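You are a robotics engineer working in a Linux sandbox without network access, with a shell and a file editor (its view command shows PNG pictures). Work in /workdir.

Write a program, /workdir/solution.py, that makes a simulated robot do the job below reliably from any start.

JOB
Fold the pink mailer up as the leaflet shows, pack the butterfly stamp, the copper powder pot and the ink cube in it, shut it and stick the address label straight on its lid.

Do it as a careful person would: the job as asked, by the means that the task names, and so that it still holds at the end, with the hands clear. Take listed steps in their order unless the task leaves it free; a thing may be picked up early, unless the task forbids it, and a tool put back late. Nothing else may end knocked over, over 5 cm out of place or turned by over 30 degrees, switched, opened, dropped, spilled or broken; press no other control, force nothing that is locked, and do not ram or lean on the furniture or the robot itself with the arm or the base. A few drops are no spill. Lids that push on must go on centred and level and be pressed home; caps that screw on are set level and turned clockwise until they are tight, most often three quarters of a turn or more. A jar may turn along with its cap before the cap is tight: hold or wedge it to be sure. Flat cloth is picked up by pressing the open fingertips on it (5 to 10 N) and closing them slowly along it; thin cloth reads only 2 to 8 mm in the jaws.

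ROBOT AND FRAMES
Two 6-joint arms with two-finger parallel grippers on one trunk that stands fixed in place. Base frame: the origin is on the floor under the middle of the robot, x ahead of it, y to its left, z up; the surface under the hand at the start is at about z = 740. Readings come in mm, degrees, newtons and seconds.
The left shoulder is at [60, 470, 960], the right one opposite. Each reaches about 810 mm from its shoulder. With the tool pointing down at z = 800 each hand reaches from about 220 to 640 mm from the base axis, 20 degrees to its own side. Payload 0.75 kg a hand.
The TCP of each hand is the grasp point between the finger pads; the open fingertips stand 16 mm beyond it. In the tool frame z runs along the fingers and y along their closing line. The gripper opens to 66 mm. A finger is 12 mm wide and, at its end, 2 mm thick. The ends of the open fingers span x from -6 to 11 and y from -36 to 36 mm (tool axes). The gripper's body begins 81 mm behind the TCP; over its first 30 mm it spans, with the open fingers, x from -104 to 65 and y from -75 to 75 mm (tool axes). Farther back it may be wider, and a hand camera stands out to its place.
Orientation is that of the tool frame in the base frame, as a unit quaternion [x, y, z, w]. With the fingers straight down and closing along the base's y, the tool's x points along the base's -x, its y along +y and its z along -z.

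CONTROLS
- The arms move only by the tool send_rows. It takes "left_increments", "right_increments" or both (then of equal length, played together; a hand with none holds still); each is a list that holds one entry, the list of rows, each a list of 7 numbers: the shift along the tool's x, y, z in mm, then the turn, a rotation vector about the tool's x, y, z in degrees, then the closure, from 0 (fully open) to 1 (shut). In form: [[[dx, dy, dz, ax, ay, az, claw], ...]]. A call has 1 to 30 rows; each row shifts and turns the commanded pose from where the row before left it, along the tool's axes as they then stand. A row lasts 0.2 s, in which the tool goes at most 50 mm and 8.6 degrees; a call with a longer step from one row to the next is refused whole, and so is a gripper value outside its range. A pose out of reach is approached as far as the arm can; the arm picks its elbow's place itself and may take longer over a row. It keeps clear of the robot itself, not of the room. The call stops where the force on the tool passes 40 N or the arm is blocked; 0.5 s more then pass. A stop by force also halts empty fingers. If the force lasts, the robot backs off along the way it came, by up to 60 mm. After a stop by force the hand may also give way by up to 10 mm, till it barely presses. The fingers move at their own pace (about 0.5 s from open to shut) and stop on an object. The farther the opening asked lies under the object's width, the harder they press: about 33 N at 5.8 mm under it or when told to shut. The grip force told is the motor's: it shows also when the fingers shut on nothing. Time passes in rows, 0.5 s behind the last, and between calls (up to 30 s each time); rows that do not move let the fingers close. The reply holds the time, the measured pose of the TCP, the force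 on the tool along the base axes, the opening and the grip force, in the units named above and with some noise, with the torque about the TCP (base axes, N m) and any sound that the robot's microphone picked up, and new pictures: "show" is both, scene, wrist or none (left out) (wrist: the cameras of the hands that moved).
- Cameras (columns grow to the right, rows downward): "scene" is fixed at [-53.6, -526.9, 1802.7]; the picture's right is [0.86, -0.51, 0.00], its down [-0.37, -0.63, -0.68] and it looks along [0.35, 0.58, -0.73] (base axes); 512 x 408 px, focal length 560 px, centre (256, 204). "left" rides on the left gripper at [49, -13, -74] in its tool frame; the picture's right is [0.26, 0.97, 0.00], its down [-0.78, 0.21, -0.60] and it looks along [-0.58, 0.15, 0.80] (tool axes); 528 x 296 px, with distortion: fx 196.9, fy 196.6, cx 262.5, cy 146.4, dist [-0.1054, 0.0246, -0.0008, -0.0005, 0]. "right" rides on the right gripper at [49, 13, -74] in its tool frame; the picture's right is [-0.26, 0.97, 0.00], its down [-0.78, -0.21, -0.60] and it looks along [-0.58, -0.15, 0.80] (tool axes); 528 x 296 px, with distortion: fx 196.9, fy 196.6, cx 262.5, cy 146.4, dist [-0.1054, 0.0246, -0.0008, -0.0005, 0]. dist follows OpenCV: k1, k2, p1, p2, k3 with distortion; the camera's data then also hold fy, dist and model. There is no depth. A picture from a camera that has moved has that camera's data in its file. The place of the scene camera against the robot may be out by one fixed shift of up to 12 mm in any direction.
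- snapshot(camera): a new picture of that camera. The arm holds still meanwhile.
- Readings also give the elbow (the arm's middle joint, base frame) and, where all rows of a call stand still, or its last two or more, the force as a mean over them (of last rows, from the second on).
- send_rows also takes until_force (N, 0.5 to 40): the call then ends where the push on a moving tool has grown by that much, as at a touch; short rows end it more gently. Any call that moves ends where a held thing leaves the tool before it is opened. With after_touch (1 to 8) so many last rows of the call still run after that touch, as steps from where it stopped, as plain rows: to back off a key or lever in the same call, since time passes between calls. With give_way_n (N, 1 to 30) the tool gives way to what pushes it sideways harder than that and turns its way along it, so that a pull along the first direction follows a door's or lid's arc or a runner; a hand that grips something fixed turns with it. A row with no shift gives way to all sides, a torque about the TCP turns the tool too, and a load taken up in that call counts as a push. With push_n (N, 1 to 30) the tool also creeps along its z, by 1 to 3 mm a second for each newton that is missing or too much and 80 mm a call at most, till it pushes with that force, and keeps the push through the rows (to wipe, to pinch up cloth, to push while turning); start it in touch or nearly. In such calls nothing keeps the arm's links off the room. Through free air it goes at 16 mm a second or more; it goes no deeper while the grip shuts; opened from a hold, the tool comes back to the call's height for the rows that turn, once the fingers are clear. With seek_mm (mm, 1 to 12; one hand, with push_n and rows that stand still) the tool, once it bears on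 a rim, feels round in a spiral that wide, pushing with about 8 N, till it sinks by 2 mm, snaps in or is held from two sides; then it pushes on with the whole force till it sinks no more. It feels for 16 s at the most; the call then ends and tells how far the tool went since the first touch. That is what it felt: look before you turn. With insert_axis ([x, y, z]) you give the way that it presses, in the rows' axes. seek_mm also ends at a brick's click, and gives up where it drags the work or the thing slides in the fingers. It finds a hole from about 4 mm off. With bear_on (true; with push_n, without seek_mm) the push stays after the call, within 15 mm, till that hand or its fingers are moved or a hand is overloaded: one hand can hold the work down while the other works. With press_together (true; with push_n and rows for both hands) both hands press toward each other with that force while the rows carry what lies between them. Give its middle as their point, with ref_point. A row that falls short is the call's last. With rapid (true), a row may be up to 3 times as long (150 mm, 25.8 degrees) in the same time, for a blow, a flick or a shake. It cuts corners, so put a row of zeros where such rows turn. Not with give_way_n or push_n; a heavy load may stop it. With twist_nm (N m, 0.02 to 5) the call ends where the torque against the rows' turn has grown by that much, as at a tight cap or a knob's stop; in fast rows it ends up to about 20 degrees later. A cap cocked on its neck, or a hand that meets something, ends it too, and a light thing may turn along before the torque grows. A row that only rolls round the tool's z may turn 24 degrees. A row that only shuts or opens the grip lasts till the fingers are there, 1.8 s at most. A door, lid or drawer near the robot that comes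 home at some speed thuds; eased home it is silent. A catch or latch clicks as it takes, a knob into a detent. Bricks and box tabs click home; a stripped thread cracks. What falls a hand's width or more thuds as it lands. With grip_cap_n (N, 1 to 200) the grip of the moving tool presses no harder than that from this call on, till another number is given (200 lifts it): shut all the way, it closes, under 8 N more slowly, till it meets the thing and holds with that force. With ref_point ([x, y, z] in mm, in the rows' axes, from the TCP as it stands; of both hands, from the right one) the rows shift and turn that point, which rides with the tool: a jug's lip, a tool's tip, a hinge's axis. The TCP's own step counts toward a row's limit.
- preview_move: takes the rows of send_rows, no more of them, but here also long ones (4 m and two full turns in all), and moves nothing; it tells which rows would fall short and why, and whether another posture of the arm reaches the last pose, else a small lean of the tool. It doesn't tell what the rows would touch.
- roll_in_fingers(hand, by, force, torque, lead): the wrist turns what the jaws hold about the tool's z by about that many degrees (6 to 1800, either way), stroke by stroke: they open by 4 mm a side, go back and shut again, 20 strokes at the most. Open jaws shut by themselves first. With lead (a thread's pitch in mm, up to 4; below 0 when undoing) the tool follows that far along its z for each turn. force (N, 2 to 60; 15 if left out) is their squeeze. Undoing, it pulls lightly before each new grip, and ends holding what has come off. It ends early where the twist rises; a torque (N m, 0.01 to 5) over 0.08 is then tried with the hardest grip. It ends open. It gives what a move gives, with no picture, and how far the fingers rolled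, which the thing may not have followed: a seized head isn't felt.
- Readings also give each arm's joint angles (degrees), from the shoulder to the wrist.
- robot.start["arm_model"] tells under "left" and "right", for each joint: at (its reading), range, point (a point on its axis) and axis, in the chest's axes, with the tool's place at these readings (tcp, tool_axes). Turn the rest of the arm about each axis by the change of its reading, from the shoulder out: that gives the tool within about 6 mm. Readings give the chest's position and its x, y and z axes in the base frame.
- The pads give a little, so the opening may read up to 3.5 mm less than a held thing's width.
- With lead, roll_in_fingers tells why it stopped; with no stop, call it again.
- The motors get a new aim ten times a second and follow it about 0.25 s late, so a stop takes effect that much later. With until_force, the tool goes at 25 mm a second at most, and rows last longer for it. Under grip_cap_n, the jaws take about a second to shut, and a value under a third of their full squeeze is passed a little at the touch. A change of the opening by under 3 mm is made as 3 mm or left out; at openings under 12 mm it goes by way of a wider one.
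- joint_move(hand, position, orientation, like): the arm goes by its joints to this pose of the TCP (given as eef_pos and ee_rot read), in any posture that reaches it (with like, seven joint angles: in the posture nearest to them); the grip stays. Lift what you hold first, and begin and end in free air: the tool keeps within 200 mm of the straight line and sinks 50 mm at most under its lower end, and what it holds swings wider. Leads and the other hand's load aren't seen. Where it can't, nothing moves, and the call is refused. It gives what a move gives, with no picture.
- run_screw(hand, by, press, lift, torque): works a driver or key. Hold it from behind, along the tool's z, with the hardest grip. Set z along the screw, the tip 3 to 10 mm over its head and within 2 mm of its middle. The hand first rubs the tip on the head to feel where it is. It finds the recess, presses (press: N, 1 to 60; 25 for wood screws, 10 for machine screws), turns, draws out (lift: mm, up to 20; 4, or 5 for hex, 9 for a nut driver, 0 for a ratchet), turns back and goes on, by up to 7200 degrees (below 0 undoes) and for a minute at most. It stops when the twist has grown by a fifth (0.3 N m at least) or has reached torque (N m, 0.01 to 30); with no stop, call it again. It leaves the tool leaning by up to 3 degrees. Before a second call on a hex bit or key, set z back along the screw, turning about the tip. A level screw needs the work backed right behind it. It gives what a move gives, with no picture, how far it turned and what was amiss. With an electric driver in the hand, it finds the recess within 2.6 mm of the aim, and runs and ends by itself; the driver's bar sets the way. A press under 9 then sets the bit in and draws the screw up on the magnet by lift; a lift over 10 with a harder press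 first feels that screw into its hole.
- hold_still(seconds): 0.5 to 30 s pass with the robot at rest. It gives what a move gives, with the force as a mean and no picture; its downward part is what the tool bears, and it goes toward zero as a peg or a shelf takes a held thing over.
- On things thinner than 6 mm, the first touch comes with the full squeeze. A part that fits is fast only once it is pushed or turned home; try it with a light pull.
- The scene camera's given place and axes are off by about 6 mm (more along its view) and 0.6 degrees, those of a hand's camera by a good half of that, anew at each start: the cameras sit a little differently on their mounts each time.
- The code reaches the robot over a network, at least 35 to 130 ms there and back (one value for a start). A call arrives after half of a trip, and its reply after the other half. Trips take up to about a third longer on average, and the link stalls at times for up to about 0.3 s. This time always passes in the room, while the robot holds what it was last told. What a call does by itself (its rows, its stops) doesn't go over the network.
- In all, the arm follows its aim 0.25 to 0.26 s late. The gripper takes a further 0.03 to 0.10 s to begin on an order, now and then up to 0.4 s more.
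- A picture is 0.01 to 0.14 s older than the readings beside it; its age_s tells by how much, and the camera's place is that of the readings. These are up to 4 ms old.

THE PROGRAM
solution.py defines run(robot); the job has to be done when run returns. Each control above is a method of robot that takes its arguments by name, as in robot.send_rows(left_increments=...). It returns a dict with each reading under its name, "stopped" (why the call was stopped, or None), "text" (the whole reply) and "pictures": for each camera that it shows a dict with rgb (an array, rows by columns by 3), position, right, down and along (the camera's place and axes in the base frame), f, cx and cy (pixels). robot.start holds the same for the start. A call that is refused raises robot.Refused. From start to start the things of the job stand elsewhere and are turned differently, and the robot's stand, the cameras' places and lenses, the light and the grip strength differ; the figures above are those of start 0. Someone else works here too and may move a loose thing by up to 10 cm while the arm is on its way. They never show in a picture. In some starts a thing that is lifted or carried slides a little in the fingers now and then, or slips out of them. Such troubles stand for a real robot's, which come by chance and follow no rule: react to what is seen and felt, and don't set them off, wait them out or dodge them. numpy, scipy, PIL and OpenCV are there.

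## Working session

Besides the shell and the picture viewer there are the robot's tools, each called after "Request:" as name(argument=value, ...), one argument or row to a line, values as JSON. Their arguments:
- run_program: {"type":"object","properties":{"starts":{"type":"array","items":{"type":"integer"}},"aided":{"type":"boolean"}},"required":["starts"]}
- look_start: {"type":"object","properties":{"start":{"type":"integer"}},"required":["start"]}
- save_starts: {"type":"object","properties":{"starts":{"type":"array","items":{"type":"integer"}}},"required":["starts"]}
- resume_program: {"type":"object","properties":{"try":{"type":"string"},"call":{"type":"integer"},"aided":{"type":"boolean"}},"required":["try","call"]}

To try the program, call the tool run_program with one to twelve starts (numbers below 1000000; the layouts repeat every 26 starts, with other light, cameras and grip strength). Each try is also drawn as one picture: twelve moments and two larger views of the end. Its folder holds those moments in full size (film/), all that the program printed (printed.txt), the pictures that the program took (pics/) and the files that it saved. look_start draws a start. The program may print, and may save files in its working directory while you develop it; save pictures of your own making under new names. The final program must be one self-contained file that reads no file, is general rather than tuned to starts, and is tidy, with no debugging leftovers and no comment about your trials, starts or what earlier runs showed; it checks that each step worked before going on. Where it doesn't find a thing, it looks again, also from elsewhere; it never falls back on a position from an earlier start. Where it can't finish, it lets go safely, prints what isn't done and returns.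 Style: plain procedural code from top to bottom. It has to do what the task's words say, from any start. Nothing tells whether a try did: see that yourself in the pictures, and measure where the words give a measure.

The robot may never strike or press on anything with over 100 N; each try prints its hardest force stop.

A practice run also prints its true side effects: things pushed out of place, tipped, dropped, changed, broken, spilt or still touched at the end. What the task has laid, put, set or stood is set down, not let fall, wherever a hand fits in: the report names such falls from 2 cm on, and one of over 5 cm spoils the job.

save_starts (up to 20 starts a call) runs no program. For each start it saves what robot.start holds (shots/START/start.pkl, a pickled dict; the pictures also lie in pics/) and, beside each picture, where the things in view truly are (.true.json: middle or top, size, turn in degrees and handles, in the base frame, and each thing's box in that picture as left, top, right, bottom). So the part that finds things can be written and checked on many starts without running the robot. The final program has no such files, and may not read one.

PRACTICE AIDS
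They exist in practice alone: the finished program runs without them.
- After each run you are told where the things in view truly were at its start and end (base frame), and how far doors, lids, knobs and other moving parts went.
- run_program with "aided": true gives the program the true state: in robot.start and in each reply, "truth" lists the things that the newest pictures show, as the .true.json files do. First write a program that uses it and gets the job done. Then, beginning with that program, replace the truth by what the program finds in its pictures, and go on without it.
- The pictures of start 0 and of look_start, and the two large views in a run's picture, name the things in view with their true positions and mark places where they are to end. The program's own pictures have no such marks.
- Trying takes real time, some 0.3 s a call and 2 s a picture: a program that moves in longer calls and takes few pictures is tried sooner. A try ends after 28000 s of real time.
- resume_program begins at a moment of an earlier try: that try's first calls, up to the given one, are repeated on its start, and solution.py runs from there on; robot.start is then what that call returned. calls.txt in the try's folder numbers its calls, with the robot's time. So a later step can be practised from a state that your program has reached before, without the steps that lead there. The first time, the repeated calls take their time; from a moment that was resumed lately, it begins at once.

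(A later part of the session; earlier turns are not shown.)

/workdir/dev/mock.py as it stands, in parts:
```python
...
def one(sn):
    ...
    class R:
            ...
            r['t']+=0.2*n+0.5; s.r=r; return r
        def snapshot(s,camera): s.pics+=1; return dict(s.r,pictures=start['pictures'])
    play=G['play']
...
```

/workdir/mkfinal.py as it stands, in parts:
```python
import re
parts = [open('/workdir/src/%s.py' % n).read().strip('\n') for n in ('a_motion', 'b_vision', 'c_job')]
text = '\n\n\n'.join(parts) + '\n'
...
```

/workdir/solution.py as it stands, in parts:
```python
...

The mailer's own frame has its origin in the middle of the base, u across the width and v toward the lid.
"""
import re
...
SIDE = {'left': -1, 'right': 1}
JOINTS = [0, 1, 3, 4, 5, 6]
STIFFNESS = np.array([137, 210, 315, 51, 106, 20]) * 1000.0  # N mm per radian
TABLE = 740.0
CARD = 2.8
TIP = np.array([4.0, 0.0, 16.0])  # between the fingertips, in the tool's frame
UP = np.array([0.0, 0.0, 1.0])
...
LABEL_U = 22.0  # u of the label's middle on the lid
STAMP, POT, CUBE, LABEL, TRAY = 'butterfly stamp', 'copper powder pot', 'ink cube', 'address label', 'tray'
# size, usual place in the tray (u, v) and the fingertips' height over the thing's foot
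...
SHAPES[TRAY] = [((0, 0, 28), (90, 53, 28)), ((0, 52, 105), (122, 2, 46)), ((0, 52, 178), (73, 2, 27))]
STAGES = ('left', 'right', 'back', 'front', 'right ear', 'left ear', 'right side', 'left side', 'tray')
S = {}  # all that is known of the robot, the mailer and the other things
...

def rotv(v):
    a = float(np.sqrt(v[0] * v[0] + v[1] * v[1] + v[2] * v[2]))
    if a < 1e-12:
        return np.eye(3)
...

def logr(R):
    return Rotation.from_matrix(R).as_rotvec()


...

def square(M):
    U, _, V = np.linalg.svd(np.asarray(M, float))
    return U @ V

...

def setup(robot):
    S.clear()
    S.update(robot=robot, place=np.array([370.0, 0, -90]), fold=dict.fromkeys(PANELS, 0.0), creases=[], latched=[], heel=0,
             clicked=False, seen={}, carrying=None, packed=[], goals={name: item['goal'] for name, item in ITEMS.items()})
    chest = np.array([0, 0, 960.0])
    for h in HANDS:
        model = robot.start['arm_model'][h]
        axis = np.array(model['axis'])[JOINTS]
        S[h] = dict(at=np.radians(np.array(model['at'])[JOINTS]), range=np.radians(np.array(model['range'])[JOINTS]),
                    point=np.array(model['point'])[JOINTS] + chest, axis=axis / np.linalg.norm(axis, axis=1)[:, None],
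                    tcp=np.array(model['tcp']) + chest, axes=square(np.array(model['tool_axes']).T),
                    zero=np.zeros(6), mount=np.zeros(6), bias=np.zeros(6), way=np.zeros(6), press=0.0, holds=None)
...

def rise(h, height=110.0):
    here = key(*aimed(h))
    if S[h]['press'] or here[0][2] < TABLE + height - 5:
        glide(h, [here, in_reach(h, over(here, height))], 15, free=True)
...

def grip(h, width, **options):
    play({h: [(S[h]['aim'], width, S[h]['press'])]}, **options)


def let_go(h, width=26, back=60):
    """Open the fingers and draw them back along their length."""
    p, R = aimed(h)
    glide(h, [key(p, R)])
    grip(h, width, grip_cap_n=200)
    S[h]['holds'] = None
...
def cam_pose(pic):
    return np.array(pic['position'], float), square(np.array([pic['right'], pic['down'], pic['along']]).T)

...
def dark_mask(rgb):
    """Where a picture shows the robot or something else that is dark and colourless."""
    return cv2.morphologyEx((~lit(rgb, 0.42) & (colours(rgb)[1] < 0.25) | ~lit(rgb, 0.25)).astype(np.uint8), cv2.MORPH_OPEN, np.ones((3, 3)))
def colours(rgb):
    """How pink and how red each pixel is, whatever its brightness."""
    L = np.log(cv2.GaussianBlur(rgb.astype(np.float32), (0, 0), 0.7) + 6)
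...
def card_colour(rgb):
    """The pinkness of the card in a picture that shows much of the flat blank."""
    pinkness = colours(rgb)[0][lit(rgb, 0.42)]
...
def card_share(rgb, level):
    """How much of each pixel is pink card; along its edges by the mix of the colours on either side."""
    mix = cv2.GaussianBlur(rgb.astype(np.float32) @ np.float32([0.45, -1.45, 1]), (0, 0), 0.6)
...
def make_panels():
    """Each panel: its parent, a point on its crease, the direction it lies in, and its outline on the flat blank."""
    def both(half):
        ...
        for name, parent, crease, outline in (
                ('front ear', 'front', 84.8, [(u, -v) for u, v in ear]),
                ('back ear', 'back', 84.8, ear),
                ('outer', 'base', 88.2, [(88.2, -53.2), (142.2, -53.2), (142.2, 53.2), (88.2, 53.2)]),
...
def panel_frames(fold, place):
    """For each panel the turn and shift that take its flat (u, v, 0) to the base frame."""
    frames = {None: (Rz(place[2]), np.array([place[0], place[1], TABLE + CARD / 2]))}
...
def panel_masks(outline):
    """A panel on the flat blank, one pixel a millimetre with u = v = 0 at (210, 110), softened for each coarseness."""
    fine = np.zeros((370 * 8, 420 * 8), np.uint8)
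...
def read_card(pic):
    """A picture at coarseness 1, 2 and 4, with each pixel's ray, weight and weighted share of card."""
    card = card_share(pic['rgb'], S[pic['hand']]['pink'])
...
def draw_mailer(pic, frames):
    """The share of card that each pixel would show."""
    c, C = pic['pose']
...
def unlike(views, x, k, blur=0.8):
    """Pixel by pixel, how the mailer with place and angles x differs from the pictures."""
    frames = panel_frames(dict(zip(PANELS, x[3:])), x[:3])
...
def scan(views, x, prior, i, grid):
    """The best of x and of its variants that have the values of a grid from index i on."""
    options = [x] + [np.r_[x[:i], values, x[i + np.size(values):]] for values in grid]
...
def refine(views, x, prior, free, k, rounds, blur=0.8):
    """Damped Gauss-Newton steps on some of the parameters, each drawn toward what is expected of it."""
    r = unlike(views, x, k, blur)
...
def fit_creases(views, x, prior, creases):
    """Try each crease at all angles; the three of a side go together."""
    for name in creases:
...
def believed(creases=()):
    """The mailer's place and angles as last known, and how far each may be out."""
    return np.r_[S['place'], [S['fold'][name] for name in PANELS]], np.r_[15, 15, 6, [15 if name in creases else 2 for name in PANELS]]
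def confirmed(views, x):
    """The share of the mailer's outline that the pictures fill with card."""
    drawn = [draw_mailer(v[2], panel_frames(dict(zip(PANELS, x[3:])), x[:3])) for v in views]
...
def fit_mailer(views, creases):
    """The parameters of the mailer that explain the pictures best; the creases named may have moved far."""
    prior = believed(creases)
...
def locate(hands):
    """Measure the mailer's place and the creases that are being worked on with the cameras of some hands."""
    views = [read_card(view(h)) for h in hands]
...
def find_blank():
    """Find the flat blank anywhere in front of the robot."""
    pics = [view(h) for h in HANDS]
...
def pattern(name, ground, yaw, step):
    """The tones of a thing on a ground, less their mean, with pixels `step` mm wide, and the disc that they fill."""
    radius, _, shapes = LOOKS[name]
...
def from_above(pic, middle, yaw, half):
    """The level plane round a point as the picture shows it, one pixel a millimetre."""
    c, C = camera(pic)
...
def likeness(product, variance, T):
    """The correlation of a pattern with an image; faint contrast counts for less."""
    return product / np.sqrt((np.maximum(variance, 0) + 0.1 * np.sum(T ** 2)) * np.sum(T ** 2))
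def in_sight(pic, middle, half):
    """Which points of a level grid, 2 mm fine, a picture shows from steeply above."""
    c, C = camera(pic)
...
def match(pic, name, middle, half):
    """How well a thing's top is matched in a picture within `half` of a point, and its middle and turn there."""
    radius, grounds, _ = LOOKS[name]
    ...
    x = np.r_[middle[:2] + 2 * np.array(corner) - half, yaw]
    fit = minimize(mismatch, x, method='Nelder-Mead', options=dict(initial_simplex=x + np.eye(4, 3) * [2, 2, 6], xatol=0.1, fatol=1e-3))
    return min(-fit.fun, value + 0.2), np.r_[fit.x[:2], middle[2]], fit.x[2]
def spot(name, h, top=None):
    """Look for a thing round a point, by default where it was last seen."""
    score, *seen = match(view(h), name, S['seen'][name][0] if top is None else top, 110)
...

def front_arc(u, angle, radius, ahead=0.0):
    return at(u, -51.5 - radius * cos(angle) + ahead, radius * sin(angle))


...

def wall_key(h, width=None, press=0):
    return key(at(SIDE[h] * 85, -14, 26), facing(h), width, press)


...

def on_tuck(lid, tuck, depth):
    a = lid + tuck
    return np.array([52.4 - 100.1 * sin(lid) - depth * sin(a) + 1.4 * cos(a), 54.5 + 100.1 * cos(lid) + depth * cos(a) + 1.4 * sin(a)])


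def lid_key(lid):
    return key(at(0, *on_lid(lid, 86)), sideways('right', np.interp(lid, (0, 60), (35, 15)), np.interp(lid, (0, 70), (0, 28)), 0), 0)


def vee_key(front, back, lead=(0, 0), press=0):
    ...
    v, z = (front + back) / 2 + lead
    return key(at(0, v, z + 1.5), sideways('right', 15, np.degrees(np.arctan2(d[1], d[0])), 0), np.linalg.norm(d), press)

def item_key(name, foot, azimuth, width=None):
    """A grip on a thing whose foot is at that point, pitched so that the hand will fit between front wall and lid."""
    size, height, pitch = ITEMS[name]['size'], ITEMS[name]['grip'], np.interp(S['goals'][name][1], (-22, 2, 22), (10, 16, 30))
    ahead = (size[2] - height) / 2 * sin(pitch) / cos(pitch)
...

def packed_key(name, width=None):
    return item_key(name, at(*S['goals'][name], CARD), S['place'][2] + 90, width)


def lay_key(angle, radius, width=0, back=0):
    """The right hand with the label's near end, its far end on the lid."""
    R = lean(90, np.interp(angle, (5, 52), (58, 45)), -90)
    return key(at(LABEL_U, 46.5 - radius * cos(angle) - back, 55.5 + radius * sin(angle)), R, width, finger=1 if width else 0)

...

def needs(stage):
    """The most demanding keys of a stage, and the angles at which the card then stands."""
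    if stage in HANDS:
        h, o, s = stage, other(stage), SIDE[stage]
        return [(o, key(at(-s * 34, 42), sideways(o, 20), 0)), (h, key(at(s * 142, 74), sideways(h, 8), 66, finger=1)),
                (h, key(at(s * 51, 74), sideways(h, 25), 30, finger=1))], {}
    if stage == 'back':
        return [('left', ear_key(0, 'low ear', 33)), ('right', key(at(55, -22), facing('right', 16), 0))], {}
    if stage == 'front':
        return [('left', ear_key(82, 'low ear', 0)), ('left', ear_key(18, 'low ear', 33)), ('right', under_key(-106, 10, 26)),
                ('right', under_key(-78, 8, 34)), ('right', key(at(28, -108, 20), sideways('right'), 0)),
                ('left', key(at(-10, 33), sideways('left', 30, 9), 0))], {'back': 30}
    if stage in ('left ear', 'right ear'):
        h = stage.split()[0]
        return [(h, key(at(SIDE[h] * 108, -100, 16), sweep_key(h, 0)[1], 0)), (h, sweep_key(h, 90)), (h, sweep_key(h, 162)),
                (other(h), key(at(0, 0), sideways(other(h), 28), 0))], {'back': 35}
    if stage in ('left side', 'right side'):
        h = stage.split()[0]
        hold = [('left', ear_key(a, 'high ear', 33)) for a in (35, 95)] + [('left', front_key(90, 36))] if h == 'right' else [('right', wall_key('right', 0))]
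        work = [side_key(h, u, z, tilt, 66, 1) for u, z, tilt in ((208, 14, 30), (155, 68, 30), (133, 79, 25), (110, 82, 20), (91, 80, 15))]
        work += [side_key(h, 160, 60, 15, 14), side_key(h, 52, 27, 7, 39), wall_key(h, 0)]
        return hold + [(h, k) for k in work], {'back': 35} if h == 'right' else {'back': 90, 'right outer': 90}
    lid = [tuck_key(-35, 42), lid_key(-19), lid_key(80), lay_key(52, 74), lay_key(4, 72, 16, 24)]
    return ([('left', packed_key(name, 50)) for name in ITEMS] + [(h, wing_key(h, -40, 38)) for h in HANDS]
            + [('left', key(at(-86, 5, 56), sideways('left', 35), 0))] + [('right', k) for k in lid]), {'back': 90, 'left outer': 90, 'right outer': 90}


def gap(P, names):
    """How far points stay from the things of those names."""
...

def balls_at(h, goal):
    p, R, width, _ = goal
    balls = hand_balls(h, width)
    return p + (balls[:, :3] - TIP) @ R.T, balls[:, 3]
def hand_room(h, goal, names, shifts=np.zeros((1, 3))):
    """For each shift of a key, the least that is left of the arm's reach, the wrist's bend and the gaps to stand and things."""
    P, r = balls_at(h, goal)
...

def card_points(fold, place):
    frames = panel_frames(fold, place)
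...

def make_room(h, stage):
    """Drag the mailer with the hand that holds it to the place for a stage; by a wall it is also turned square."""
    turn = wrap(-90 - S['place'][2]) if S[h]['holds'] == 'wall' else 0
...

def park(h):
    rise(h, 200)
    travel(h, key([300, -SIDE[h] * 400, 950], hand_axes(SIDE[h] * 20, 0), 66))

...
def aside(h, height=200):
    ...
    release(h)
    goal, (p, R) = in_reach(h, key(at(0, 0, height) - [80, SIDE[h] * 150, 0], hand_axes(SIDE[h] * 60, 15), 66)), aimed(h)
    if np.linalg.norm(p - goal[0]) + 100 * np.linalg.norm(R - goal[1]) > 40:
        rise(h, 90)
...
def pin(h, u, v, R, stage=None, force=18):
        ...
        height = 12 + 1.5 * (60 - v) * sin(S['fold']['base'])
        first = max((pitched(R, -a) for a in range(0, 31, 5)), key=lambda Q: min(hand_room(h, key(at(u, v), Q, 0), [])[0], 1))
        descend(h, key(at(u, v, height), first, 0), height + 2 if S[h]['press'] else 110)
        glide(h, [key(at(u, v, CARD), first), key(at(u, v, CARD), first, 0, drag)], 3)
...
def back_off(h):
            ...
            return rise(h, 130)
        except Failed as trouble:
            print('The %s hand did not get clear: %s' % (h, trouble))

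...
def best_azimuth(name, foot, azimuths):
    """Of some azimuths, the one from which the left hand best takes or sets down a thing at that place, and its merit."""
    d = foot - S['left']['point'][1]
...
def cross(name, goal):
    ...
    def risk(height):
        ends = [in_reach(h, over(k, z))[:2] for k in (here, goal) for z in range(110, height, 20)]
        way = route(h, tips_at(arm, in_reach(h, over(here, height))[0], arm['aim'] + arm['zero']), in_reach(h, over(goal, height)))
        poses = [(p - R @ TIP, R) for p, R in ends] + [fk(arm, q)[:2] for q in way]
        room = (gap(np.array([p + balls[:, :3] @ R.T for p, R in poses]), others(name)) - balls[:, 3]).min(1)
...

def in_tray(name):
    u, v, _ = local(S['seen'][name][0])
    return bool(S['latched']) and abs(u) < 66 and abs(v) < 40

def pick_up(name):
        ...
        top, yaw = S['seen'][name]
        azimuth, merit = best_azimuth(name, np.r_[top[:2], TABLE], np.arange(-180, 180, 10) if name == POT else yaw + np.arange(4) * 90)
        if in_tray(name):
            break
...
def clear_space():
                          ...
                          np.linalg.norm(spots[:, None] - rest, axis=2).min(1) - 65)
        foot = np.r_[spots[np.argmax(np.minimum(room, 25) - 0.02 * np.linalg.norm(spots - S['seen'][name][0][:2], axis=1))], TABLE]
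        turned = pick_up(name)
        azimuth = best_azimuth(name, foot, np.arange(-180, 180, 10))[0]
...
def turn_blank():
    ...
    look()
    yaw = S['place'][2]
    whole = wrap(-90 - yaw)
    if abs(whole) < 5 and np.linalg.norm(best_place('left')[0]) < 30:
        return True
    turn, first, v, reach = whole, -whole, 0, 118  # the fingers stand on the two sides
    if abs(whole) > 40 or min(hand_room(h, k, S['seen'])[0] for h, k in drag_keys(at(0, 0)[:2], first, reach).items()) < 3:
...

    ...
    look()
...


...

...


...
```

```bash
cd /workdir && cat > src/b_vision.py <<'EOF'
# ---------------------------------------------------------------- the shape of the mailer

def edge_points(outline, step):
    """Points about `step` apart along an open run of corners, and the outline's normal at each."""
    points, normals = [], []
    for a, b in zip(outline, outline[1:]):
        length = np.linalg.norm(b - a)
        n = max(1, int(length / step))
        points += [a + (b - a) * (i + 0.5) / n for i in range(n)]
        normals += [[(a - b)[1] / length, (b - a)[0] / length]] * n
    return np.array(points), np.array(normals)


def blank_outline():
    """The corners (u, v) of the flat blank, from the middle of the tuck flap round and back to it."""
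    lid = [(0, 252.7), (54, 252.7), (62.2, 249.6), (68, 244.6), (71.6, 238.2), (73.1, 231), (73.2, 205.9),
           (78.2, 205.9), (78.2, 198.9), (121.8, 183.7), (121.8, 150.1), (113.9, 136.4), (105.7, 124.9),
           (97.5, 116.4), (88, 109.7), (79, 106.7), (79, 105.3)]
    side = [(86, 105.3), (86, 103.3), (108.5, 101.5), (133.2, 87.2), (133.2, 58.6), (129.6, 54.4), (130, 53.2),
            (142.9, 53.2), (142.9, 49.5), (200.3, 46.2), (200.3, 9.2), (203.1, 7.2)]
    notch = [(11, -105.3), (9.5, -99.6), (5.5, -95.6), (0, -94.1)]
    half = lid + side + [(u, -v) for u, v in side[::-1]] + notch
    return np.array(half + [(-u, v) for u, v in half[-2::-1]], float)


def make_panels():
    """Each panel: its parent, a point on its crease, the direction it lies in, and its outline on the flat blank."""
    def both(half):
        return half + [(-u, v) for u, v in half[::-1]]

    front = [(84.8, -51.5), (86, -105.3), (11, -105.3), (9.5, -99.6), (5.5, -95.6), (1, -94.1)]
    tuck = [(73.2, 204.7), (73.1, 231), (71.6, 238.2), (68, 244.6), (62.2, 249.6), (54, 252.7)]
    ear = [(84.8, 53.4), (129.6, 54.4), (133.2, 58.6), (133.2, 87.2), (108.5, 101.5), (84.8, 103.3)]
    outer = [(88.2, -53.2), (142.2, -53.2), (142.2, 53.2), (88.2, 53.2)]
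    top = [(141.25, -49.5), (148.1, -49.2), (148.1, 49.2), (141.25, 49.5)]
    inner = [(148.1, -49.2), (200.3, -46.2), (200.3, -9.2), (203.1, -7.2), (203.1, 7.2), (200.3, 9.2), (200.3, 46.2),
             (148.1, 49.2)]
    wing = [(76.8, 106.3), (88, 109.7), (97.5, 116.4), (105.7, 124.9), (113.9, 136.4), (121.8, 150.1), (121.8, 183.7),
            (76.8, 199.4)]
    panels = {'base': (None, (0, 51.5), (0, -1), both([(88.2, -51.5), (88.2, 51.5)])),
              'front': ('base', (0, -51.5), (0, -1), both(front)),
              'back': ('base', (0, 51.5), (0, 1), both([(84.8, 51.5), (86, 105.0)])),
              'lid': ('back', (0, 104.6), (0, 1), both([(78.6, 104.6), (78.2, 205.4)])),
              'tuck': ('lid', (0, 204.7), (0, 1), both(tuck))}
    for h, s in SIDE.items():
        for name, parent, crease, outline in (('front ear', 'front', 84.8, [(u, -v) for u, v in ear]),
                                              ('back ear', 'back', 84.8, ear),
                                              ('outer', 'base', 88.2, outer),
                                              ('top', h + ' outer', 141.25, top),
                                              ('inner', h + ' top', 148.1, inner),
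                                              ('wing', 'lid', 76.8, wing)):
            panels[h + ' ' + name] = (parent, (s * crease, 0), (s, 0), [(s * u, v) for u, v in outline])
    return panels


def panel_edge(outline):
    """Points (u, v, 0) all round a panel."""
    return np.pad(edge_points(np.array(outline + outline[:1], float), 3)[0], ((0, 0), (0, 1)))


def panel_masks(outline):
    """A panel on the flat blank, one pixel a millimetre with u = v = 0 at (210, 110), softened for each coarseness."""
    fine = np.zeros((370 * 8, 420 * 8), np.uint8)
    cv2.fillPoly(fine, [np.int32(np.round((np.array(outline) + [210.5, 110.5]) * 8 - 0.5))], 255)
    mask = cv2.resize(fine, (420, 370), interpolation=cv2.INTER_AREA).astype(np.float32) / 255
    return {k: cv2.GaussianBlur(mask, (0, 0), 0.8 * k) for k in (1, 2, 4)}


RIM, RIM_NORMAL = edge_points(blank_outline(), 0.5)
RIM_TREE = cKDTree(RIM)
PANELS = make_panels()
PANEL_EDGE = {name: panel_edge(panel[3]) for name, panel in PANELS.items()}
PANEL_MASKS = {name: panel_masks(panel[3]) for name, panel in PANELS.items()}
INDEX = {name: 3 + i for i, name in enumerate(PANELS)}  # the mailer's parameters: x, y, yaw and its creases' angles


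def panel_frames(fold, place):
    """For each panel the turn and shift that take its flat (u, v, 0) to the base frame."""
    frames = {None: (Rz(place[2]), np.array([place[0], place[1], TABLE + CARD / 2]))}
    for name, (parent, crease, out, _) in PANELS.items():
        R, t = frames[parent]
        Q = rotv(np.radians(fold.get(name, 0.0)) * np.array([out[1], -out[0], 0]))
        c = np.array([crease[0], crease[1], 0])
        frames[name] = R @ Q, t + R @ (c - Q @ c)
    del frames[None]
    return frames


def card_points(fold, place):
    """Points along the edges of all panels, in the base frame."""
    return np.vstack([PANEL_EDGE[name][::6] @ R.T + t for name, (R, t) in panel_frames(fold, place).items()])


# ---------------------------------------------------------------- cameras and colours

def view(h):
    """A new picture of a hand's camera, with the arm's joint angles and the camera's seat on the hand."""
    pic = dict(S['robot'].snapshot(camera=h)['pictures'][h])
    c, C = np.array(pic['position'], float), square(np.array([pic['right'], pic['down'], pic['along']]).T)
    p, R = S[h]['read']
    pic.update(hand=h, q=S[h]['q'].copy(), seat=(R.T @ (c - p), R.T @ C))
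    return pic


def camera(pic, zero=None, mount=None):
    """Place and axes of a picture's camera, corrected by the joints' zeros and the error of its mount."""
    arm = S[pic['hand']]
    zero = arm['zero'] if zero is None else zero
    mount = arm['mount'] if mount is None else mount
    p, R = fk(arm, pic['q'] + zero)[:2]
    return p + R @ (pic['seat'][0] + mount[:3]), R @ rotv(mount[3:]) @ pic['seat'][1]


def project(pic, P):
    """The pixels of points given in the camera's frame."""
    k1, k2, p1, p2, _ = pic['dist']
    z = np.maximum(P[..., 2], 1e-3)
    x, y = P[..., 0] / z, P[..., 1] / z
    r2 = np.minimum(x * x + y * y, 6)
    k = 1 + k1 * r2 + k2 * r2 * r2
    x, y = x * k + 2 * p1 * x * y + p2 * (r2 + 2 * x * x), y * k + p1 * (r2 + 2 * y * y) + 2 * p2 * x * y
    return np.stack([pic['f'] * x + pic['cx'], pic['fy'] * y + pic['cy']], -1)


def rays(pic, uv):
    """The rays of pixels in the camera's frame."""
    k1, k2, p1, p2, _ = pic['dist']
    uv = np.asarray(uv, float).reshape(-1, 2)
    x = xd = (uv[:, 0] - pic['cx']) / pic['f']
    y = yd = (uv[:, 1] - pic['cy']) / pic['fy']
    for _ in range(20):
        r2 = x * x + y * y
        k = 1 + k1 * r2 + k2 * r2 * r2
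        x, y = (xd - 2 * p1 * x * y - p2 * (r2 + 2 * x * x)) / k, (yd - p1 * (r2 + 2 * y * y) - 2 * p2 * x * y) / k
    return np.stack([x, y, np.ones_like(x)], -1)


def blurred(image, sigma):
    return cv2.GaussianBlur(image.astype(np.float32), (0, 0), sigma)


def shrunk(image, k):
    return cv2.resize(image, None, fx=1 / k, fy=1 / k, interpolation=cv2.INTER_AREA)


def without_specks(mask):
    return cv2.morphologyEx(mask.astype(np.uint8), cv2.MORPH_OPEN, np.ones((3, 3)))


def lit(rgb, share):
    """Where a picture has more than a share of the brightness of its light parts."""
    brightness = blurred(rgb.max(-1), 0.7)
    return brightness > share * np.percentile(brightness, 85)


def colours(rgb):
    """How pink and how red each pixel is, whatever its brightness."""
    L = np.log(blurred(rgb, 0.7) + 6)
    return L[..., 2] + 0.6 * L[..., 0] - 1.6 * L[..., 1], L[..., 0] - L[..., 1]


def dark_mask(rgb):
    """Where a picture shows the robot or something else that is dark and colourless."""
    return without_specks(~lit(rgb, 0.42) & (colours(rgb)[1] < 0.25) | ~lit(rgb, 0.25))


def card_colour(rgb):
    """The pinkness of the card in a picture that shows much of the flat blank."""
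    pinkness = colours(rgb)[0][lit(rgb, 0.42)]
    return np.median(pinkness[pinkness > np.percentile(pinkness, 97) - 0.15])


def card_share(rgb, level):
    """How much of each pixel is pink card; along its edges by the mix of the colours on either side."""
    mix = blurred(rgb.astype(np.float32) @ np.float32([0.45, -1.45, 1]), 0.6)
    pinkness, redness = colours(rgb)
    pink = without_specks((pinkness > level - 0.14) & (redness > 0.1) & lit(rgb, 0.25))
    core, near = cv2.erode(pink, np.ones((3, 3))), cv2.dilate(pink, np.ones((7, 7)))
    rest = 1 - np.maximum(near, cv2.dilate(dark_mask(rgb), np.ones((5, 5))))
    high, low = [blurred(mix * w, 4) / (blurred(w, 4) + 1e-6) for w in (core, rest)]
    share = np.clip((mix - low) / np.maximum(high - low, 4), 0, 1) * near
    return np.maximum(share, cv2.erode(pink, np.ones((5, 5))))


# ---------------------------------------------------------------- finding the mailer

def read_card(pic):
    """A picture at coarseness 1, 2 and 4, with each pixel's ray, weight and weighted share of card."""
    card = card_share(pic['rgb'], S[pic['hand']]['pink'])
    weight = 1 - cv2.dilate(dark_mask(pic['rgb']), np.ones((5, 5))).astype(np.float32)
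    rows, columns = card.shape
    D = rays(pic, np.mgrid[:columns, :rows].T + 0.5).reshape(rows, columns, 3).astype(np.float32)
    return {k: dict(pic, k=k, pose=camera(pic), rays=shrunk(D, k), weight=shrunk(weight, k),
                    card=shrunk(card * weight, k)) for k in (1, 2, 4)}


def draw_mailer(pic, frames):
    """The share of card that each pixel would show."""
    c, C = pic['pose']
    card = np.zeros_like(pic['card'])
    for name, (R, t) in frames.items():
        uv = project(pic, (PANEL_EDGE[name][::4] @ R.T + t - c) @ C) / pic['k']
        (x0, y0), (x1, y1) = np.maximum([uv.min(0) - 4, uv.max(0) + 5], 0).astype(int)
        box, eye = np.s_[y0:y1, x0:x1], (R.T @ (c - t)).astype(np.float32)
        if card[box].size and abs(eye[2]) > CARD:
            D = cv2.transform(pic['rays'][box], R.T @ C)
            depth = -eye[2] / (D[..., 2] + 1e-9)
            u, v = eye[0] + 210 + depth * D[..., 0], eye[1] + 110 + depth * D[..., 1]
            card[box] += (depth > 0) * cv2.remap(PANEL_MASKS[name][pic['k']], u, v, cv2.INTER_LINEAR)
    return np.minimum(card, 1)


def unlike(views, x, k, blur=0.8):
    """Pixel by pixel, how the mailer with place and angles x differs from the pictures."""
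    frames = panel_frames(dict(zip(PANELS, x[3:])), x[:3])
    differences = [draw_mailer(v[k], frames) * v[k]['weight'] - v[k]['card'] for v in views]
    return k * np.concatenate([blurred(d, blur).ravel() for d in differences])


def confirmed(views, x):
    """The share of the mailer's outline that the pictures fill with card."""
    frames = panel_frames(dict(zip(PANELS, x[3:])), x[:3])
    drawn = [draw_mailer(v[2], frames) for v in views]
    filled, visible = [sum(np.sum(d * v[2][part]) for d, v in zip(drawn, views)) for part in ('card', 'weight')]
    return filled / (visible + 30)


def believed(creases=()):
    """The mailer's place and angles as last known, and how far each may be out."""
    return (np.r_[S['place'], [S['fold'][name] for name in PANELS]],
            np.r_[15, 15, 6, [15 if name in creases else 2 for name in PANELS]])


def cost(r, x, prior):
    """The pixels' differences r, weighed against how far x lies from what is expected."""
    return r @ r + TRUST * np.log1p(((x - prior[0]) / prior[1]) ** 2).sum()


def scan(views, x, prior, i, grid):
    """The best of x and of its variants that have the values of a grid from index i on."""
    options = [x] + [np.r_[x[:i], values, x[i + np.size(values):]] for values in grid]
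    return min(options, key=lambda y: cost(unlike(views, y, 4), y, prior))


def refine(views, x, prior, free, k, rounds, blur=0.8):
    """Damped Gauss-Newton steps on some of the parameters, each drawn toward what is expected of it."""
    r = unlike(views, x, k, blur)
    for _ in range(rounds):
        J = np.array([unlike(views, x + k * e, k, blur) - unlike(views, x - k * e, k, blur)
                      for e in np.eye(len(x))[free]]) / (2 * k)
        pull = (TRUST / (prior[1] ** 2 + (x - prior[0]) ** 2))[free]
        step = np.zeros(len(x))
        step[free] = -np.linalg.solve(J @ J.T + np.diag(pull + 0.02), J @ r + pull * (x - prior[0])[free])
        options = [(r, x)] + [(unlike(views, x + f * step, k, blur), x + f * step) for f in (0.4, 1, 2)]
        r, better = min(options, key=lambda option: cost(*option, prior))
        x, change = better, np.abs(better - x).max()
        if change < 0.25 * k:
            break
    return x


def fit_place(views, x, prior, reach=100):
    """Try places within a reach, then turns, and refine the best."""
    x = scan(views, x, prior, 0, x[:2] + reach * np.mgrid[-1:1:9j, -1:1:9j].reshape(2, -1).T)
    x = scan(views, x, prior, 2, x[2] + np.arange(-40, 41, 8))
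    return refine(views, x, prior, [0, 1, 2], 4, 8, 1.5)


def fit_creases(views, x, prior, creases):
    """Try each crease at all angles; the three of a side go together."""
    for name in creases:
        grid = np.arange(0, 31, 5) if name == 'base' else np.arange(-40, 131, 8)
        if name.endswith('outer'):
            grid = [(a, min(0.7 * b, 90), max(0.3 * b, b - 90)) for a in range(0, 91, 10) for b in range(0, 181, 20)]
        if not name.endswith(('top', 'inner')):
            x = scan(views, x, prior, INDEX[name], grid)
    return x


def fit_mailer(views, creases):
    """The parameters of the mailer that explain the pictures best; the creases named may have moved far."""
    prior = believed(creases)
    refolded = fit_creases(views, prior[0], prior, creases)
    guesses = [prior[0], refolded] if np.any(refolded != prior[0]) else [prior[0]]
    options = [fit_creases(views, fit_place(views, x, prior), prior, creases) for x in guesses]
    x = min(options, key=lambda y: cost(unlike(views, y, 4), y, prior))
    free = [0, 1, 2] + [INDEX[name] for name in PANELS if name in creases or name not in S['latched'] + ['base']]
    for k, rounds in ((4, 4), (2, 3), (1, 2)):
        x = refine(views, x, prior, free, k, rounds)
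    return x


def locate(hands):
    """Measure the mailer's place and the creases that are being worked on with the cameras of some hands."""
    views = [read_card(view(h)) for h in hands]
    creases = S['creases']
    if S['fold']['back'] > 20 and not (S['latched'] or 'base' in creases or any(S[h]['press'] for h in HANDS)):
        creases = ['base'] + creases  # the lid's weight may rock a base up that nothing holds down
    x = fit_mailer(views, creases)
    if confirmed(views, x) < 0.6:
        return False
    S['place'] = np.r_[x[:2], wrap(x[2])]
    S['fold'].update({name: x[INDEX[name]] for name in creases})
    S['fold']['base'] = max(S['fold']['base'], 0)
    return True


def find_blank():
    """Find the flat blank anywhere in front of the robot."""
    pics = [view(h) for h in HANDS]
    for pic in pics:
        S[pic['hand']]['pink'] = card_colour(pic['rgb'])
    views, prior = [read_card(pic) for pic in pics], believed()
    x = scan(views, prior[0], prior, 0, np.mgrid[240:561:40, -200:241:40, -180:180:20].reshape(3, -1).T)
    x = fit_place(views, x, prior, 40)
    S['place'] = np.r_[x[:2], wrap(x[2])]
    return confirmed(views, x) > 0.6


# ---------------------------------------------------------------- calibrating on the flat blank

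def pink_edge(rgb, level):
    """Pixels on the outline of the card."""
    big = cv2.resize(card_share(rgb, level), None, fx=4, fy=4, interpolation=cv2.INTER_LINEAR) > 0.5
    lines = cv2.findContours(big.astype(np.uint8), cv2.RETR_EXTERNAL, cv2.CHAIN_APPROX_NONE)[0]
    uv = (np.vstack([[[0, 0]]] + [c[:, 0] for c in lines if cv2.contourArea(c) > 1000])[::8] + 0.5) / 4
    clear = cv2.erode(1 - dark_mask(rgb), np.ones((9, 9)), borderValue=0)
    return uv[clear[uv[:, 1].astype(int), uv[:, 0].astype(int)] > 0]


def fit_camera(pic, place):
    """The camera's pose from the outline of the flat blank, its information matrix, and how many pixels agree."""
    (c, C), edge = camera(pic), rays(pic, pink_edge(pic['rgb'], S[pic['hand']]['pink']))

    def on_blank(x):
        """The (u, v) of the outline's pixels, and how wide each is there, for a camera moved by x."""
        eye, D = c + x[:3], edge @ (rotv(x[3:]) @ C).T
        depth = (TABLE + CARD - eye[2]) / np.minimum(D[:, 2], -1e-2)
        P = (eye + D * depth[:, None] - [place[0], place[1], 0]) @ Rz(place[2])
        return P[:, :2], depth * np.linalg.norm(edge, axis=1) / pic['f']

    x, pull = np.zeros(6), np.diag([15.0 ** -2] * 3 + [0.08 ** -2] * 3)
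    for scale in (14, 12, 10, 8, 6, 4, 3, 2, 2, 1.5, 1, 1, 1, 1):
        P, pixel = on_blank(x)
        d, j = RIM_TREE.query(P)
        r = ((P - RIM[j]) * RIM_NORMAL[j]).sum(1) / pixel
        J = np.stack([((on_blank(x + e)[0] - P) * RIM_NORMAL[j]).sum(1) / pixel / e.max()
                      for e in np.diag([1e-2] * 3 + [1e-4] * 3)], 1)
        w = 1 / (1 + (d / pixel / scale) ** 2) ** 2 / scale ** 2 / 2
        H = J.T @ (J * w[:, None])
        x -= np.linalg.solve(H + pull, J.T @ (w * r) + pull @ x)
    return c + x[:3], rotv(x[3:]) @ C, H, int(np.sum(d / pixel < 1))


def calibrate(pics):
    """Find the joints' zeros, the cameras' mounts and the blank's place from pictures of the flat blank."""
    seen, prior = [], believed()
    for h in HANDS:
        S[h]['pink'] = np.median([card_colour(pic['rgb']) for pic in pics if pic['hand'] == h])
    for pic in pics:
        place = fit_place([read_card(pic)], prior[0], prior, 60)[:3]
        c, C, H, count = fit_camera(pic, place)
        noise = np.linalg.inv(H + 1e-6 * np.eye(6)) + np.diag([0.6 ** 2] * 3 + [0.003 ** 2] * 3)
        if count > 80:
            seen.append((pic, c - np.r_[place[:2], 0], C, place[2], np.linalg.cholesky(np.linalg.inv(noise)).T))
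    if any(sum(pic['hand'] == h for pic, *_ in seen) < 4 for h in HANDS):
        return False
    of_arm = np.r_[np.radians([1, 0.6, 0.6, 2.5, 2.5, 2.5]), [4] * 3, np.radians([0.3] * 3)]
    spread = np.r_[of_arm, of_arm, 40, 40, 8]

    def misfit(x):
        x, out = x * spread, [x]
        place = S['place'] + x[24:]
        for pic, c, C, yaw, L in seen:
            k, Y = 12 * HANDS.index(pic['hand']), Rz(place[2] - yaw)
            c1, C1 = camera(pic, x[k:k + 6], x[k + 6:k + 12])
            out.append(L @ np.r_[c1 - Y @ c - np.r_[place[:2], 0], logr(C1 @ (Y @ C).T)])
        return np.concatenate(out)

    fit = least_squares(misfit, np.zeros(27), loss='soft_l1', f_scale=2.0)
    S['chi'] = np.sqrt(2 * fit.cost / len(fit.fun)), len(seen)
    if fit.cost > 2 * len(fit.fun):
        return False
    x = fit.x * spread
    for k, h in enumerate(HANDS):
        S[h]['zero'], S[h]['mount'] = x[12 * k:12 * k + 6], x[12 * k + 6:12 * k + 12]
    S['place'] += x[24:]
    return True


# ---------------------------------------------------------------- finding the other things

def patch(x0, x1, y0, y1):
    return [(x0, y0), (x1, y0), (x1, y1), (x0, y1)]


def ring(radius):
    return [(radius * cos(a), radius * sin(a)) for a in range(0, 360, 10)]


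WOOD, SHADE, INK = (160, 125, 78), (105, 62, 72), (45, 42, 38)
BUTTERFLY = [(1, 1), (7, 12.5), (12, 15.5), (17, 16.3), (20.5, 12.5), (19.5, 6.5), (15.2, 0), (16.4, -7), (15, -13.3),
             (9.7, -16.3), (4.5, -13), (1, -4), (5, -12.3), (9.7, -14.5), (13.3, -12), (14.4, -6.7), (13.3, 0),
             (17.5, 7), (18.5, 12), (16.3, 14.4), (12, 14.3), (7.3, 11.8)]
# each thing from above: the radius that is compared, the grounds it may lie on, and its coloured shapes
LOOKS = {STAMP: (32, (WOOD, SHADE), [((190, 162, 110), patch(-25, 25, -20, 20)), ((145, 122, 84), ring(8)),
                                     (INK, patch(-1.4, 1.4, -7, 5)), (INK, BUTTERFLY),
                                     (INK, [(-x, y) for x, y in BUTTERFLY])]),
         POT: (28, (WOOD, SHADE), [((55, 55, 56), ring(22))]),
         CUBE: (26, (WOOD, SHADE), [((190, 186, 176), patch(-18, 18, -3, 18)), ((95, 93, 88), patch(-14, 14, 3, 11)),
                                    ((80, 120, 165), patch(-18, 18, -18, -3))]),
         LABEL: (58, ((60, 62, 66), (215, 145, 160)),
                 [((225, 225, 222), patch(-35, 35, -45, 45)), ((150, 150, 150), patch(-30, 28, 31, 40)),
                  ((195, 195, 193), patch(-30, 10, -7, 25)), ((125, 125, 125), patch(-24, 24, -35, -18))])}
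SURE = {STAMP: 0.45, POT: 0.58, CUBE: 0.5, LABEL: 0.68}  # the likeness from which a thing counts as found


def tones(rgb):
    """Brightness and two colour differences, on a logarithmic scale."""
    return np.log(rgb.astype(np.float32) + 15) @ np.float32([[0.2, 2, 0], [0.6, -2, -1.2], [0.2, 0, 1.2]])


def pattern(name, ground, yaw, step):
    """The tones of a thing on a ground, less their mean, with pixels `step` mm wide, and the disc that they fill."""
    radius, _, shapes = LOOKS[name]
    n = radius // step
    rgb = np.full((8 * n, 8 * n, 3), ground, np.uint8)
    for colour, outline in shapes:
        corners = np.array(outline) @ Rz(yaw)[:2, :2].T * 4 / step + 4 * n - 0.5
        cv2.fillPoly(rgb, [np.int32(np.round(corners))], colour)
    T = tones(cv2.GaussianBlur(shrunk(rgb, 4), (0, 0), 0.8))
    disc = (np.hypot(*np.mgrid[-n:n, -n:n] + 0.5) < n).astype(np.float32)
    return (T - T[disc > 0].mean(0)) * disc[..., None], disc


def from_above(pic, middle, yaw, half):
    """The level plane round a point as the picture shows it, one pixel a millimetre."""
    c, C = camera(pic)
    P = middle + np.pad(np.mgrid[-half:half, -half:half].T + 0.5, ((0, 0), (0, 0), (0, 1))) @ Rz(yaw).T
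    uv = np.float32(project(pic, (P - c) @ C) - 0.5)
    return cv2.remap(pic['rgb'], uv, None, cv2.INTER_LINEAR, borderMode=cv2.BORDER_REPLICATE)


def likeness(product, variance, T):
    """The correlation of a pattern with an image; faint contrast counts for less."""
    return product / np.sqrt((np.maximum(variance, 0) + 0.1 * np.sum(T ** 2)) * np.sum(T ** 2))


def in_sight(pic, middle, half):
    """Which points of a level grid, 2 mm fine, a picture shows from steeply above."""
    c, C = camera(pic)
    D = middle - c + np.pad(np.mgrid[-half:half + 1:2, -half:half + 1:2].T, ((0, 0), (0, 0), (0, 1)))
    uv, size = project(pic, D @ C), np.array(pic['rgb'].shape[1::-1])
    return (np.hypot(D[..., 0], D[..., 1]) < -1.4 * D[..., 2]) & (uv > 10).all(-1) & (uv < size - 10).all(-1)


def match(pic, name, middle, half):
    """How well a thing's top is matched in a picture within `half` of a point, and its middle and turn there."""
    radius, grounds, _ = LOOKS[name]
    image, shown = tones(shrunk(from_above(pic, middle, 0, half + radius), 2)), in_sight(pic, middle, half)
    disc = pattern(name, grounds[0], 0, 2)[1]
    total = sum(cv2.matchTemplate(image[..., i], disc, cv2.TM_CCORR) ** 2 for i in range(3))
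    variance = cv2.matchTemplate((image ** 2).sum(-1), disc, cv2.TM_CCORR) - total / disc.sum()
    options = []
    for ground in grounds:
        for yaw in range(0, 1 if name == POT else 360, 12):
            T = pattern(name, ground, yaw, 2)[0]
            scores = shown * likeness(cv2.matchTemplate(image, T, cv2.TM_CCORR), variance, T)
            _, value, _, corner = cv2.minMaxLoc(scores)
            options.append((value, corner, yaw, ground))
    value, corner, yaw, ground = max(options)
    T, disc = pattern(name, ground, 0, 1)

    def mismatch(x):
        seen = tones(from_above(pic, np.r_[x[:2], middle[2]], x[2], radius))[disc > 0]
        return -likeness(np.sum(seen * T[disc > 0]), np.sum((seen - seen.mean(0)) ** 2), T)

    x = np.r_[middle[:2] + 2 * np.array(corner) - half, yaw]
    fit = minimize(mismatch, x, method='Nelder-Mead',
                   options=dict(initial_simplex=x + np.eye(4, 3) * [2, 2, 6], xatol=0.1, fatol=1e-3))
    return min(-fit.fun, value + 0.2), np.r_[fit.x[:2], middle[2]], fit.x[2]


def spot(name, h, top=None):
    """Look for a thing round a point, by default where it was last seen."""
    score, *seen = match(view(h), name, S['seen'][name][0] if top is None else top, 110)
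    if score > SURE[name]:
        S['seen'][name] = tuple(seen)
    return score > SURE[name]
EOF
cat > tmp/e_tidy1.py <<'EOF'
from ed import *
s = load('a_motion')
s = rep(s, '''The mailer's own frame has its origin in the middle of the base, u across the width and v toward the lid.
"""''', '''The hands' cameras find the flat blank, and its outline serves to calibrate both arms. A model of the mailer's panels
is then fitted to new pictures after each fold. One hand holds the card while the other folds it, each crease well
past square, since the card springs back. The list in steps() is the plan; each step checks its result and is
repeated if need be.

Lengths are in mm, forces in N, and angles in degrees except those of the joints. The mailer's own frame has its
origin in the middle of the base, u across the width to the right and v toward the lid.
"""''')
s = rep(s, "JOINTS = [0, 1, 3, 4, 5, 6]\n", "JOINTS = [0, 1, 3, 4, 5, 6]  # the joints that move, of the seven readings\n")
s = rep(s, "TABLE = 740.0\nCARD = 2.8\n", "TABLE = 740.0\nCARD = 2.8  # the card's thickness\n")
s = rep(s, "STAMP, POT, CUBE, LABEL, TRAY =", "TRUST = 12.0  # weight of what is expected of the mailer against what the pictures show\nSTAMP, POT, CUBE, LABEL, TRAY =")
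s = rep(s, "def rotv(v):\n", 'def rotv(v):\n    """The matrix of a rotation vector in radians."""\n')
s = rep(s, "def logr(R):\n", 'def logr(R):\n    """The rotation vector of a matrix."""\n')
s = rep(s, "def square(M):\n", 'def square(M):\n    """The rotation nearest to a matrix."""\n')
s = rep(s, '''def setup(robot):
    S.clear()
    S.update(robot=robot, place=np.array([370.0, 0, -90]), fold=dict.fromkeys(PANELS, 0.0), creases=[], latched=[], heel=0,
             clicked=False, seen={}, carrying=None, packed=[], goals={name: item['goal'] for name, item in ITEMS.items()})
''', '''def setup(robot):
    """Begin with the arms' models and readings, and nothing known of the things."""
    S.clear()
    S.update(robot=robot,
             place=np.array([370.0, 0, -90]),  # the mailer's x, y and yaw; until it is found, where the cameras look
             fold=dict.fromkeys(PANELS, 0.0),  # the angle of each panel's crease
             creases=[], latched=[],  # the creases that are being worked on, and those that can no longer move
             heel=0, clicked=False,  # how far the mailer is tipped sideways, and whether a tab has clicked home
             seen={},  # the middle of the top and the yaw of each thing outside the tray
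             carrying=None, packed=[], goals={name: item['goal'] for name, item in ITEMS.items()})
''')
s = rep(s, "def rise(h, height=110.0):\n", 'def rise(h, height=110.0):\n    """Stop pressing and lift a hand to a height over the table."""\n')
s = rep(s, "def grip(h, width, **options):\n", 'def grip(h, width, **options):\n    """Open or shut the fingers where they are."""\n')
save('a_motion', s)

s = load('c_job')
s = fn(s, 'card_points', '')
s = rep(s, "def front_arc(u, angle, radius, ahead=0.0):\n", 'def front_arc(u, angle, radius, ahead=0.0):\n    """Point on the arc of the front wall."""\n')
s = rep(s, "def wall_key(h, width=None, press=0):\n", 'def wall_key(h, width=None, press=0):\n    """A grip from above on the rolled side wall of the hand\'s own side."""\n')
s = fn(s, 'on_tuck', '''def on_tuck(lid, tuck, depth):
    """(v, z) of a point on the outside of the tuck flap."""
    a = lid + tuck
    return np.array([52.4 - 100.1 * sin(lid) - depth * sin(a) + 1.4 * cos(a),
                     54.5 + 100.1 * cos(lid) + depth * cos(a) + 1.4 * sin(a)])''')
s = fn(s, 'lid_key', '''def lid_key(lid):
    """The right hand's shut fingertips on the outside of the lid."""
    R = sideways('right', np.interp(lid, (0, 60), (35, 15)), np.interp(lid, (0, 70), (0, 28)), 0)
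    return key(at(0, *on_lid(lid, 86)), R, 0)''')
s = rep(s, "    return key(at(0, v, z + 1.5), sideways('right', 15, np.degrees(np.arctan2(d[1], d[0])), 0), np.linalg.norm(d), press)",
 "    R = sideways('right', 15, np.degrees(np.arctan2(d[1], d[0])), 0)\n    return key(at(0, v, z + 1.5), R, np.linalg.norm(d), press)")
s = rep(s, "    size, height, pitch = ITEMS[name]['size'], ITEMS[name]['grip'], np.interp(S['goals'][name][1], (-22, 2, 22), (10, 16, 30))",
 "    size, height = ITEMS[name]['size'], ITEMS[name]['grip']\n    pitch = np.interp(S['goals'][name][1], (-22, 2, 22), (10, 16, 30))")
s = rep(s, "def packed_key(name, width=None):\n", 'def packed_key(name, width=None):\n    """The grip on a thing that stands at its place in the tray."""\n')
s = rep(s, '''    R = lean(90, np.interp(angle, (5, 52), (58, 45)), -90)
    return key(at(LABEL_U, 46.5 - radius * cos(angle) - back, 55.5 + radius * sin(angle)), R, width, finger=1 if width else 0)''',
'''    p = at(LABEL_U, 46.5 - radius * cos(angle) - back, 55.5 + radius * sin(angle))
    return key(p, lean(90, np.interp(angle, (5, 52), (58, 45)), -90), width, finger=1 if width else 0)''')
s = fn(s, 'needs', '''def needs(stage):
    """The most demanding keys of a stage, each with its hand, and the angles at which the card then stands."""
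    h = 'right' if stage.startswith('right') else 'left'
    o, s = other(h), SIDE[h]
    if stage in ('left back ear', 'right back ear'):
        return [(o, key(at(-s * 34, 42), sideways(o, 20), 0)),
                (h, key(at(s * 142, 74), sideways(h, 8), 66, finger=1)),
                (h, key(at(s * 51, 74), sideways(h, 25), 30, finger=1))], {}
    if stage == 'back':
        return [(h, ear_key(0, 'low ear', 33)), (o, key(at(55, -22), facing(o, 16), 0))], {}
    if stage == 'front':
        return [(h, ear_key(82, 'low ear', 0)), (h, ear_key(18, 'low ear', 33)), (o, under_key(-106, 10, 26)),
                (o, under_key(-78, 8, 34)), (o, key(at(28, -108, 20), sideways(o), 0)),
                (h, key(at(-10, 33), sideways(h, 30, 9), 0))], {'back': 30}
    if stage in ('left front ear', 'right front ear'):
        return [(h, key(at(s * 108, -100, 16), sweep_key(h, 0)[1], 0)), (h, sweep_key(h, 90)), (h, sweep_key(h, 162)),
                (o, key(at(0, 0), sideways(o, 28), 0))], {'back': 35}
    if stage in ('left side', 'right side'):
        lift = ((208, 14, 30), (155, 68, 30), (133, 79, 25), (110, 82, 20), (91, 80, 15))
        work = [(h, side_key(h, u, z, tilt, 66, 1)) for u, z, tilt in lift]
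        work += [(h, side_key(h, 160, 60, 15, 14)), (h, side_key(h, 52, 27, 7, 39)), (h, wall_key(h, 0))]
        if h == 'left':
            return [(o, wall_key(o, 0))] + work, {'back': 90, 'right outer': 90}
        return [(o, ear_key(a, 'high ear', 33)) for a in (35, 95)] + [(o, front_key(90, 36))] + work, {'back': 35}
    keys = [(h, packed_key(name, 50)) for name in ITEMS] + [(h, wing_key(h, -40, 38)), (o, wing_key(o, -40, 38))]
    keys += [(h, key(at(-86, 5, 56), sideways(h, 35), 0)), (o, tuck_key(-35, 42)), (o, lid_key(-19)), (o, lid_key(80)),
             (o, lay_key(52, 74)), (o, lay_key(4, 72, 16, 24))]
    return keys, {'back': 90, 'left outer': 90, 'right outer': 90}''')
s = rep(s, "def balls_at(h, goal):\n", 'def balls_at(h, goal):\n    """The centres and radii of the balls that stand for a hand at a key."""\n')
s = rep(s, "For each shift of a key, the least that is left of the arm's reach, the wrist's bend and the gaps to stand and things.",
 "For each shift of a key, the least of the arm's spare reach, the wrist's bend and the gaps to stand and things.")
s = rep(s, "def park(h):\n", 'def park(h):\n    """Take a hand far out to its own side."""\n')
s = rep(s, '''    goal, (p, R) = in_reach(h, key(at(0, 0, height) - [80, SIDE[h] * 150, 0], hand_axes(SIDE[h] * 60, 15), 66)), aimed(h)
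''', '''    p, R = aimed(h)
    goal = in_reach(h, key(at(0, 0, height) - [80, SIDE[h] * 150, 0], hand_axes(SIDE[h] * 60, 15), 66))
''')
s = rep(s, '''        first = max((pitched(R, -a) for a in range(0, 31, 5)), key=lambda Q: min(hand_room(h, key(at(u, v), Q, 0), [])[0], 1))
''', '''        options = [pitched(R, -a) for a in range(0, 31, 5)]
        first = max(options, key=lambda Q: min(hand_room(h, key(at(u, v), Q, 0), [])[0], 1))
''')
s = rep(s, "Of some azimuths, the one from which the left hand best takes or sets down a thing at that place, and its merit.",
 "The azimuth from which the left hand best takes or sets down a thing at that place, and its merit.")
s = rep(s, '''        way = route(h, tips_at(arm, in_reach(h, over(here, height))[0], arm['aim'] + arm['zero']), in_reach(h, over(goal, height)))
''', '''        lifted = tips_at(arm, in_reach(h, over(here, height))[0], arm['aim'] + arm['zero'])
        way = route(h, lifted, in_reach(h, over(goal, height)))
''')
s = rep(s, '''        azimuth, merit = best_azimuth(name, np.r_[top[:2], TABLE], np.arange(-180, 180, 10) if name == POT else yaw + np.arange(4) * 90)
''', '''        azimuths = np.arange(-180, 180, 10) if name == POT else yaw + np.arange(4) * 90
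        azimuth, merit = best_azimuth(name, np.r_[top[:2], TABLE], azimuths)
''')
s = rep(s, "def in_tray(name):\n", 'def in_tray(name):\n    """Whether a thing was last seen inside the folded tray."""\n')
s = rep(s, '''        foot = np.r_[spots[np.argmax(np.minimum(room, 25) - 0.02 * np.linalg.norm(spots - S['seen'][name][0][:2], axis=1))], TABLE]
''', '''        distance = np.linalg.norm(spots - S['seen'][name][0][:2], axis=1)
        foot = np.r_[spots[np.argmax(np.minimum(room, 25) - 0.02 * distance)], TABLE]
''')
s = rep(s, '''    if abs(whole) > 40 or min(hand_room(h, k, S['seen'])[0] for h, k in drag_keys(at(0, 0)[:2], first, reach).items()) < 3:
''', '''    room = min(hand_room(h, k, S['seen'])[0] for h, k in drag_keys(at(0, 0)[:2], first, reach).items())
    if abs(whole) > 40 or room < 3:
''')
s = s.replace("best_place('left')", "best_place('left back ear')")
s = rep(s, '''    rows = [drag_keys(middle, first, reach, z, press) for z, press in ((9, 0), (6, 0), (CARD, 0), (CARD, 4), (CARD, 7), (CARD, 10))]
''', '''    rows = [drag_keys(middle, first, reach, z, press)
            for z, press in ((9, 0), (6, 0), (CARD, 0), (CARD, 4), (CARD, 7), (CARD, 10))]
''')
s = rep(s, "Lift a back ear by the friction of a finger on its edge and fold it flat over, so that it springs back to upright.",
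 "Lift a back ear by the friction of a finger on its edge and fold it flat, so that it springs back to upright.")
s = rep(s, "    pin(o, -SIDE[h] * 34, 42, sideways(o, 20), h)\n", "    pin(o, -SIDE[h] * 34, 42, sideways(o, 20), name)\n")
s = rep(s, '''    glide(h, [ear(a, 48.4, 4 * inward - min(14, 48.4 * sin(a) - 6) * UP, 8, 66 - 36 * (a - 25) / 65) for a in np.linspace(25, 90, 9)]
          + [ear(a, 34, 2 * UP, 8 + 17 * (a - 90) / 90, 30) for a in np.linspace(105, 180, 8)], 6)
''', '''    up = [ear(a, 48.4, 4 * inward - min(14, 48.4 * sin(a) - 6) * UP, 8, 66 - 36 * (a - 25) / 65)
          for a in np.linspace(25, 90, 9)]
    glide(h, up + [ear(a, 34, 2 * UP, 8 + 17 * (a - 90) / 90, 30) for a in np.linspace(105, 180, 8)], 6)
''')
s = rep(s, '''    keys = [key(front_arc(22, a, min(42, 28 + a / 5)) + 2 * UP, lean(105 + a / 4, 38 - a / 8, -90), 66 - a / 3, finger=1)
            for a in np.linspace(30, 102, 6)]
''', '''    keys = [key(front_arc(22, a, min(42, 28 + a / 5)) + 2 * UP, lean(105 + a / 4, 38 - a / 8, -90), 66 - a / 3,
                finger=1) for a in np.linspace(30, 102, 6)]
''')
s = rep(s, '''          + [key(front_arc(28, a, 44, ahead) + 2 * UP, R, 0, press) for a, ahead, press in ((100, -4, 0), (113, 0, 0), (132, 10, 4))])
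''', '''          + [key(front_arc(28, a, 44, ahead) + 2 * UP, R, 0, press)
             for a, ahead, press in ((100, -4, 0), (113, 0, 0), (132, 10, 4))])
''')
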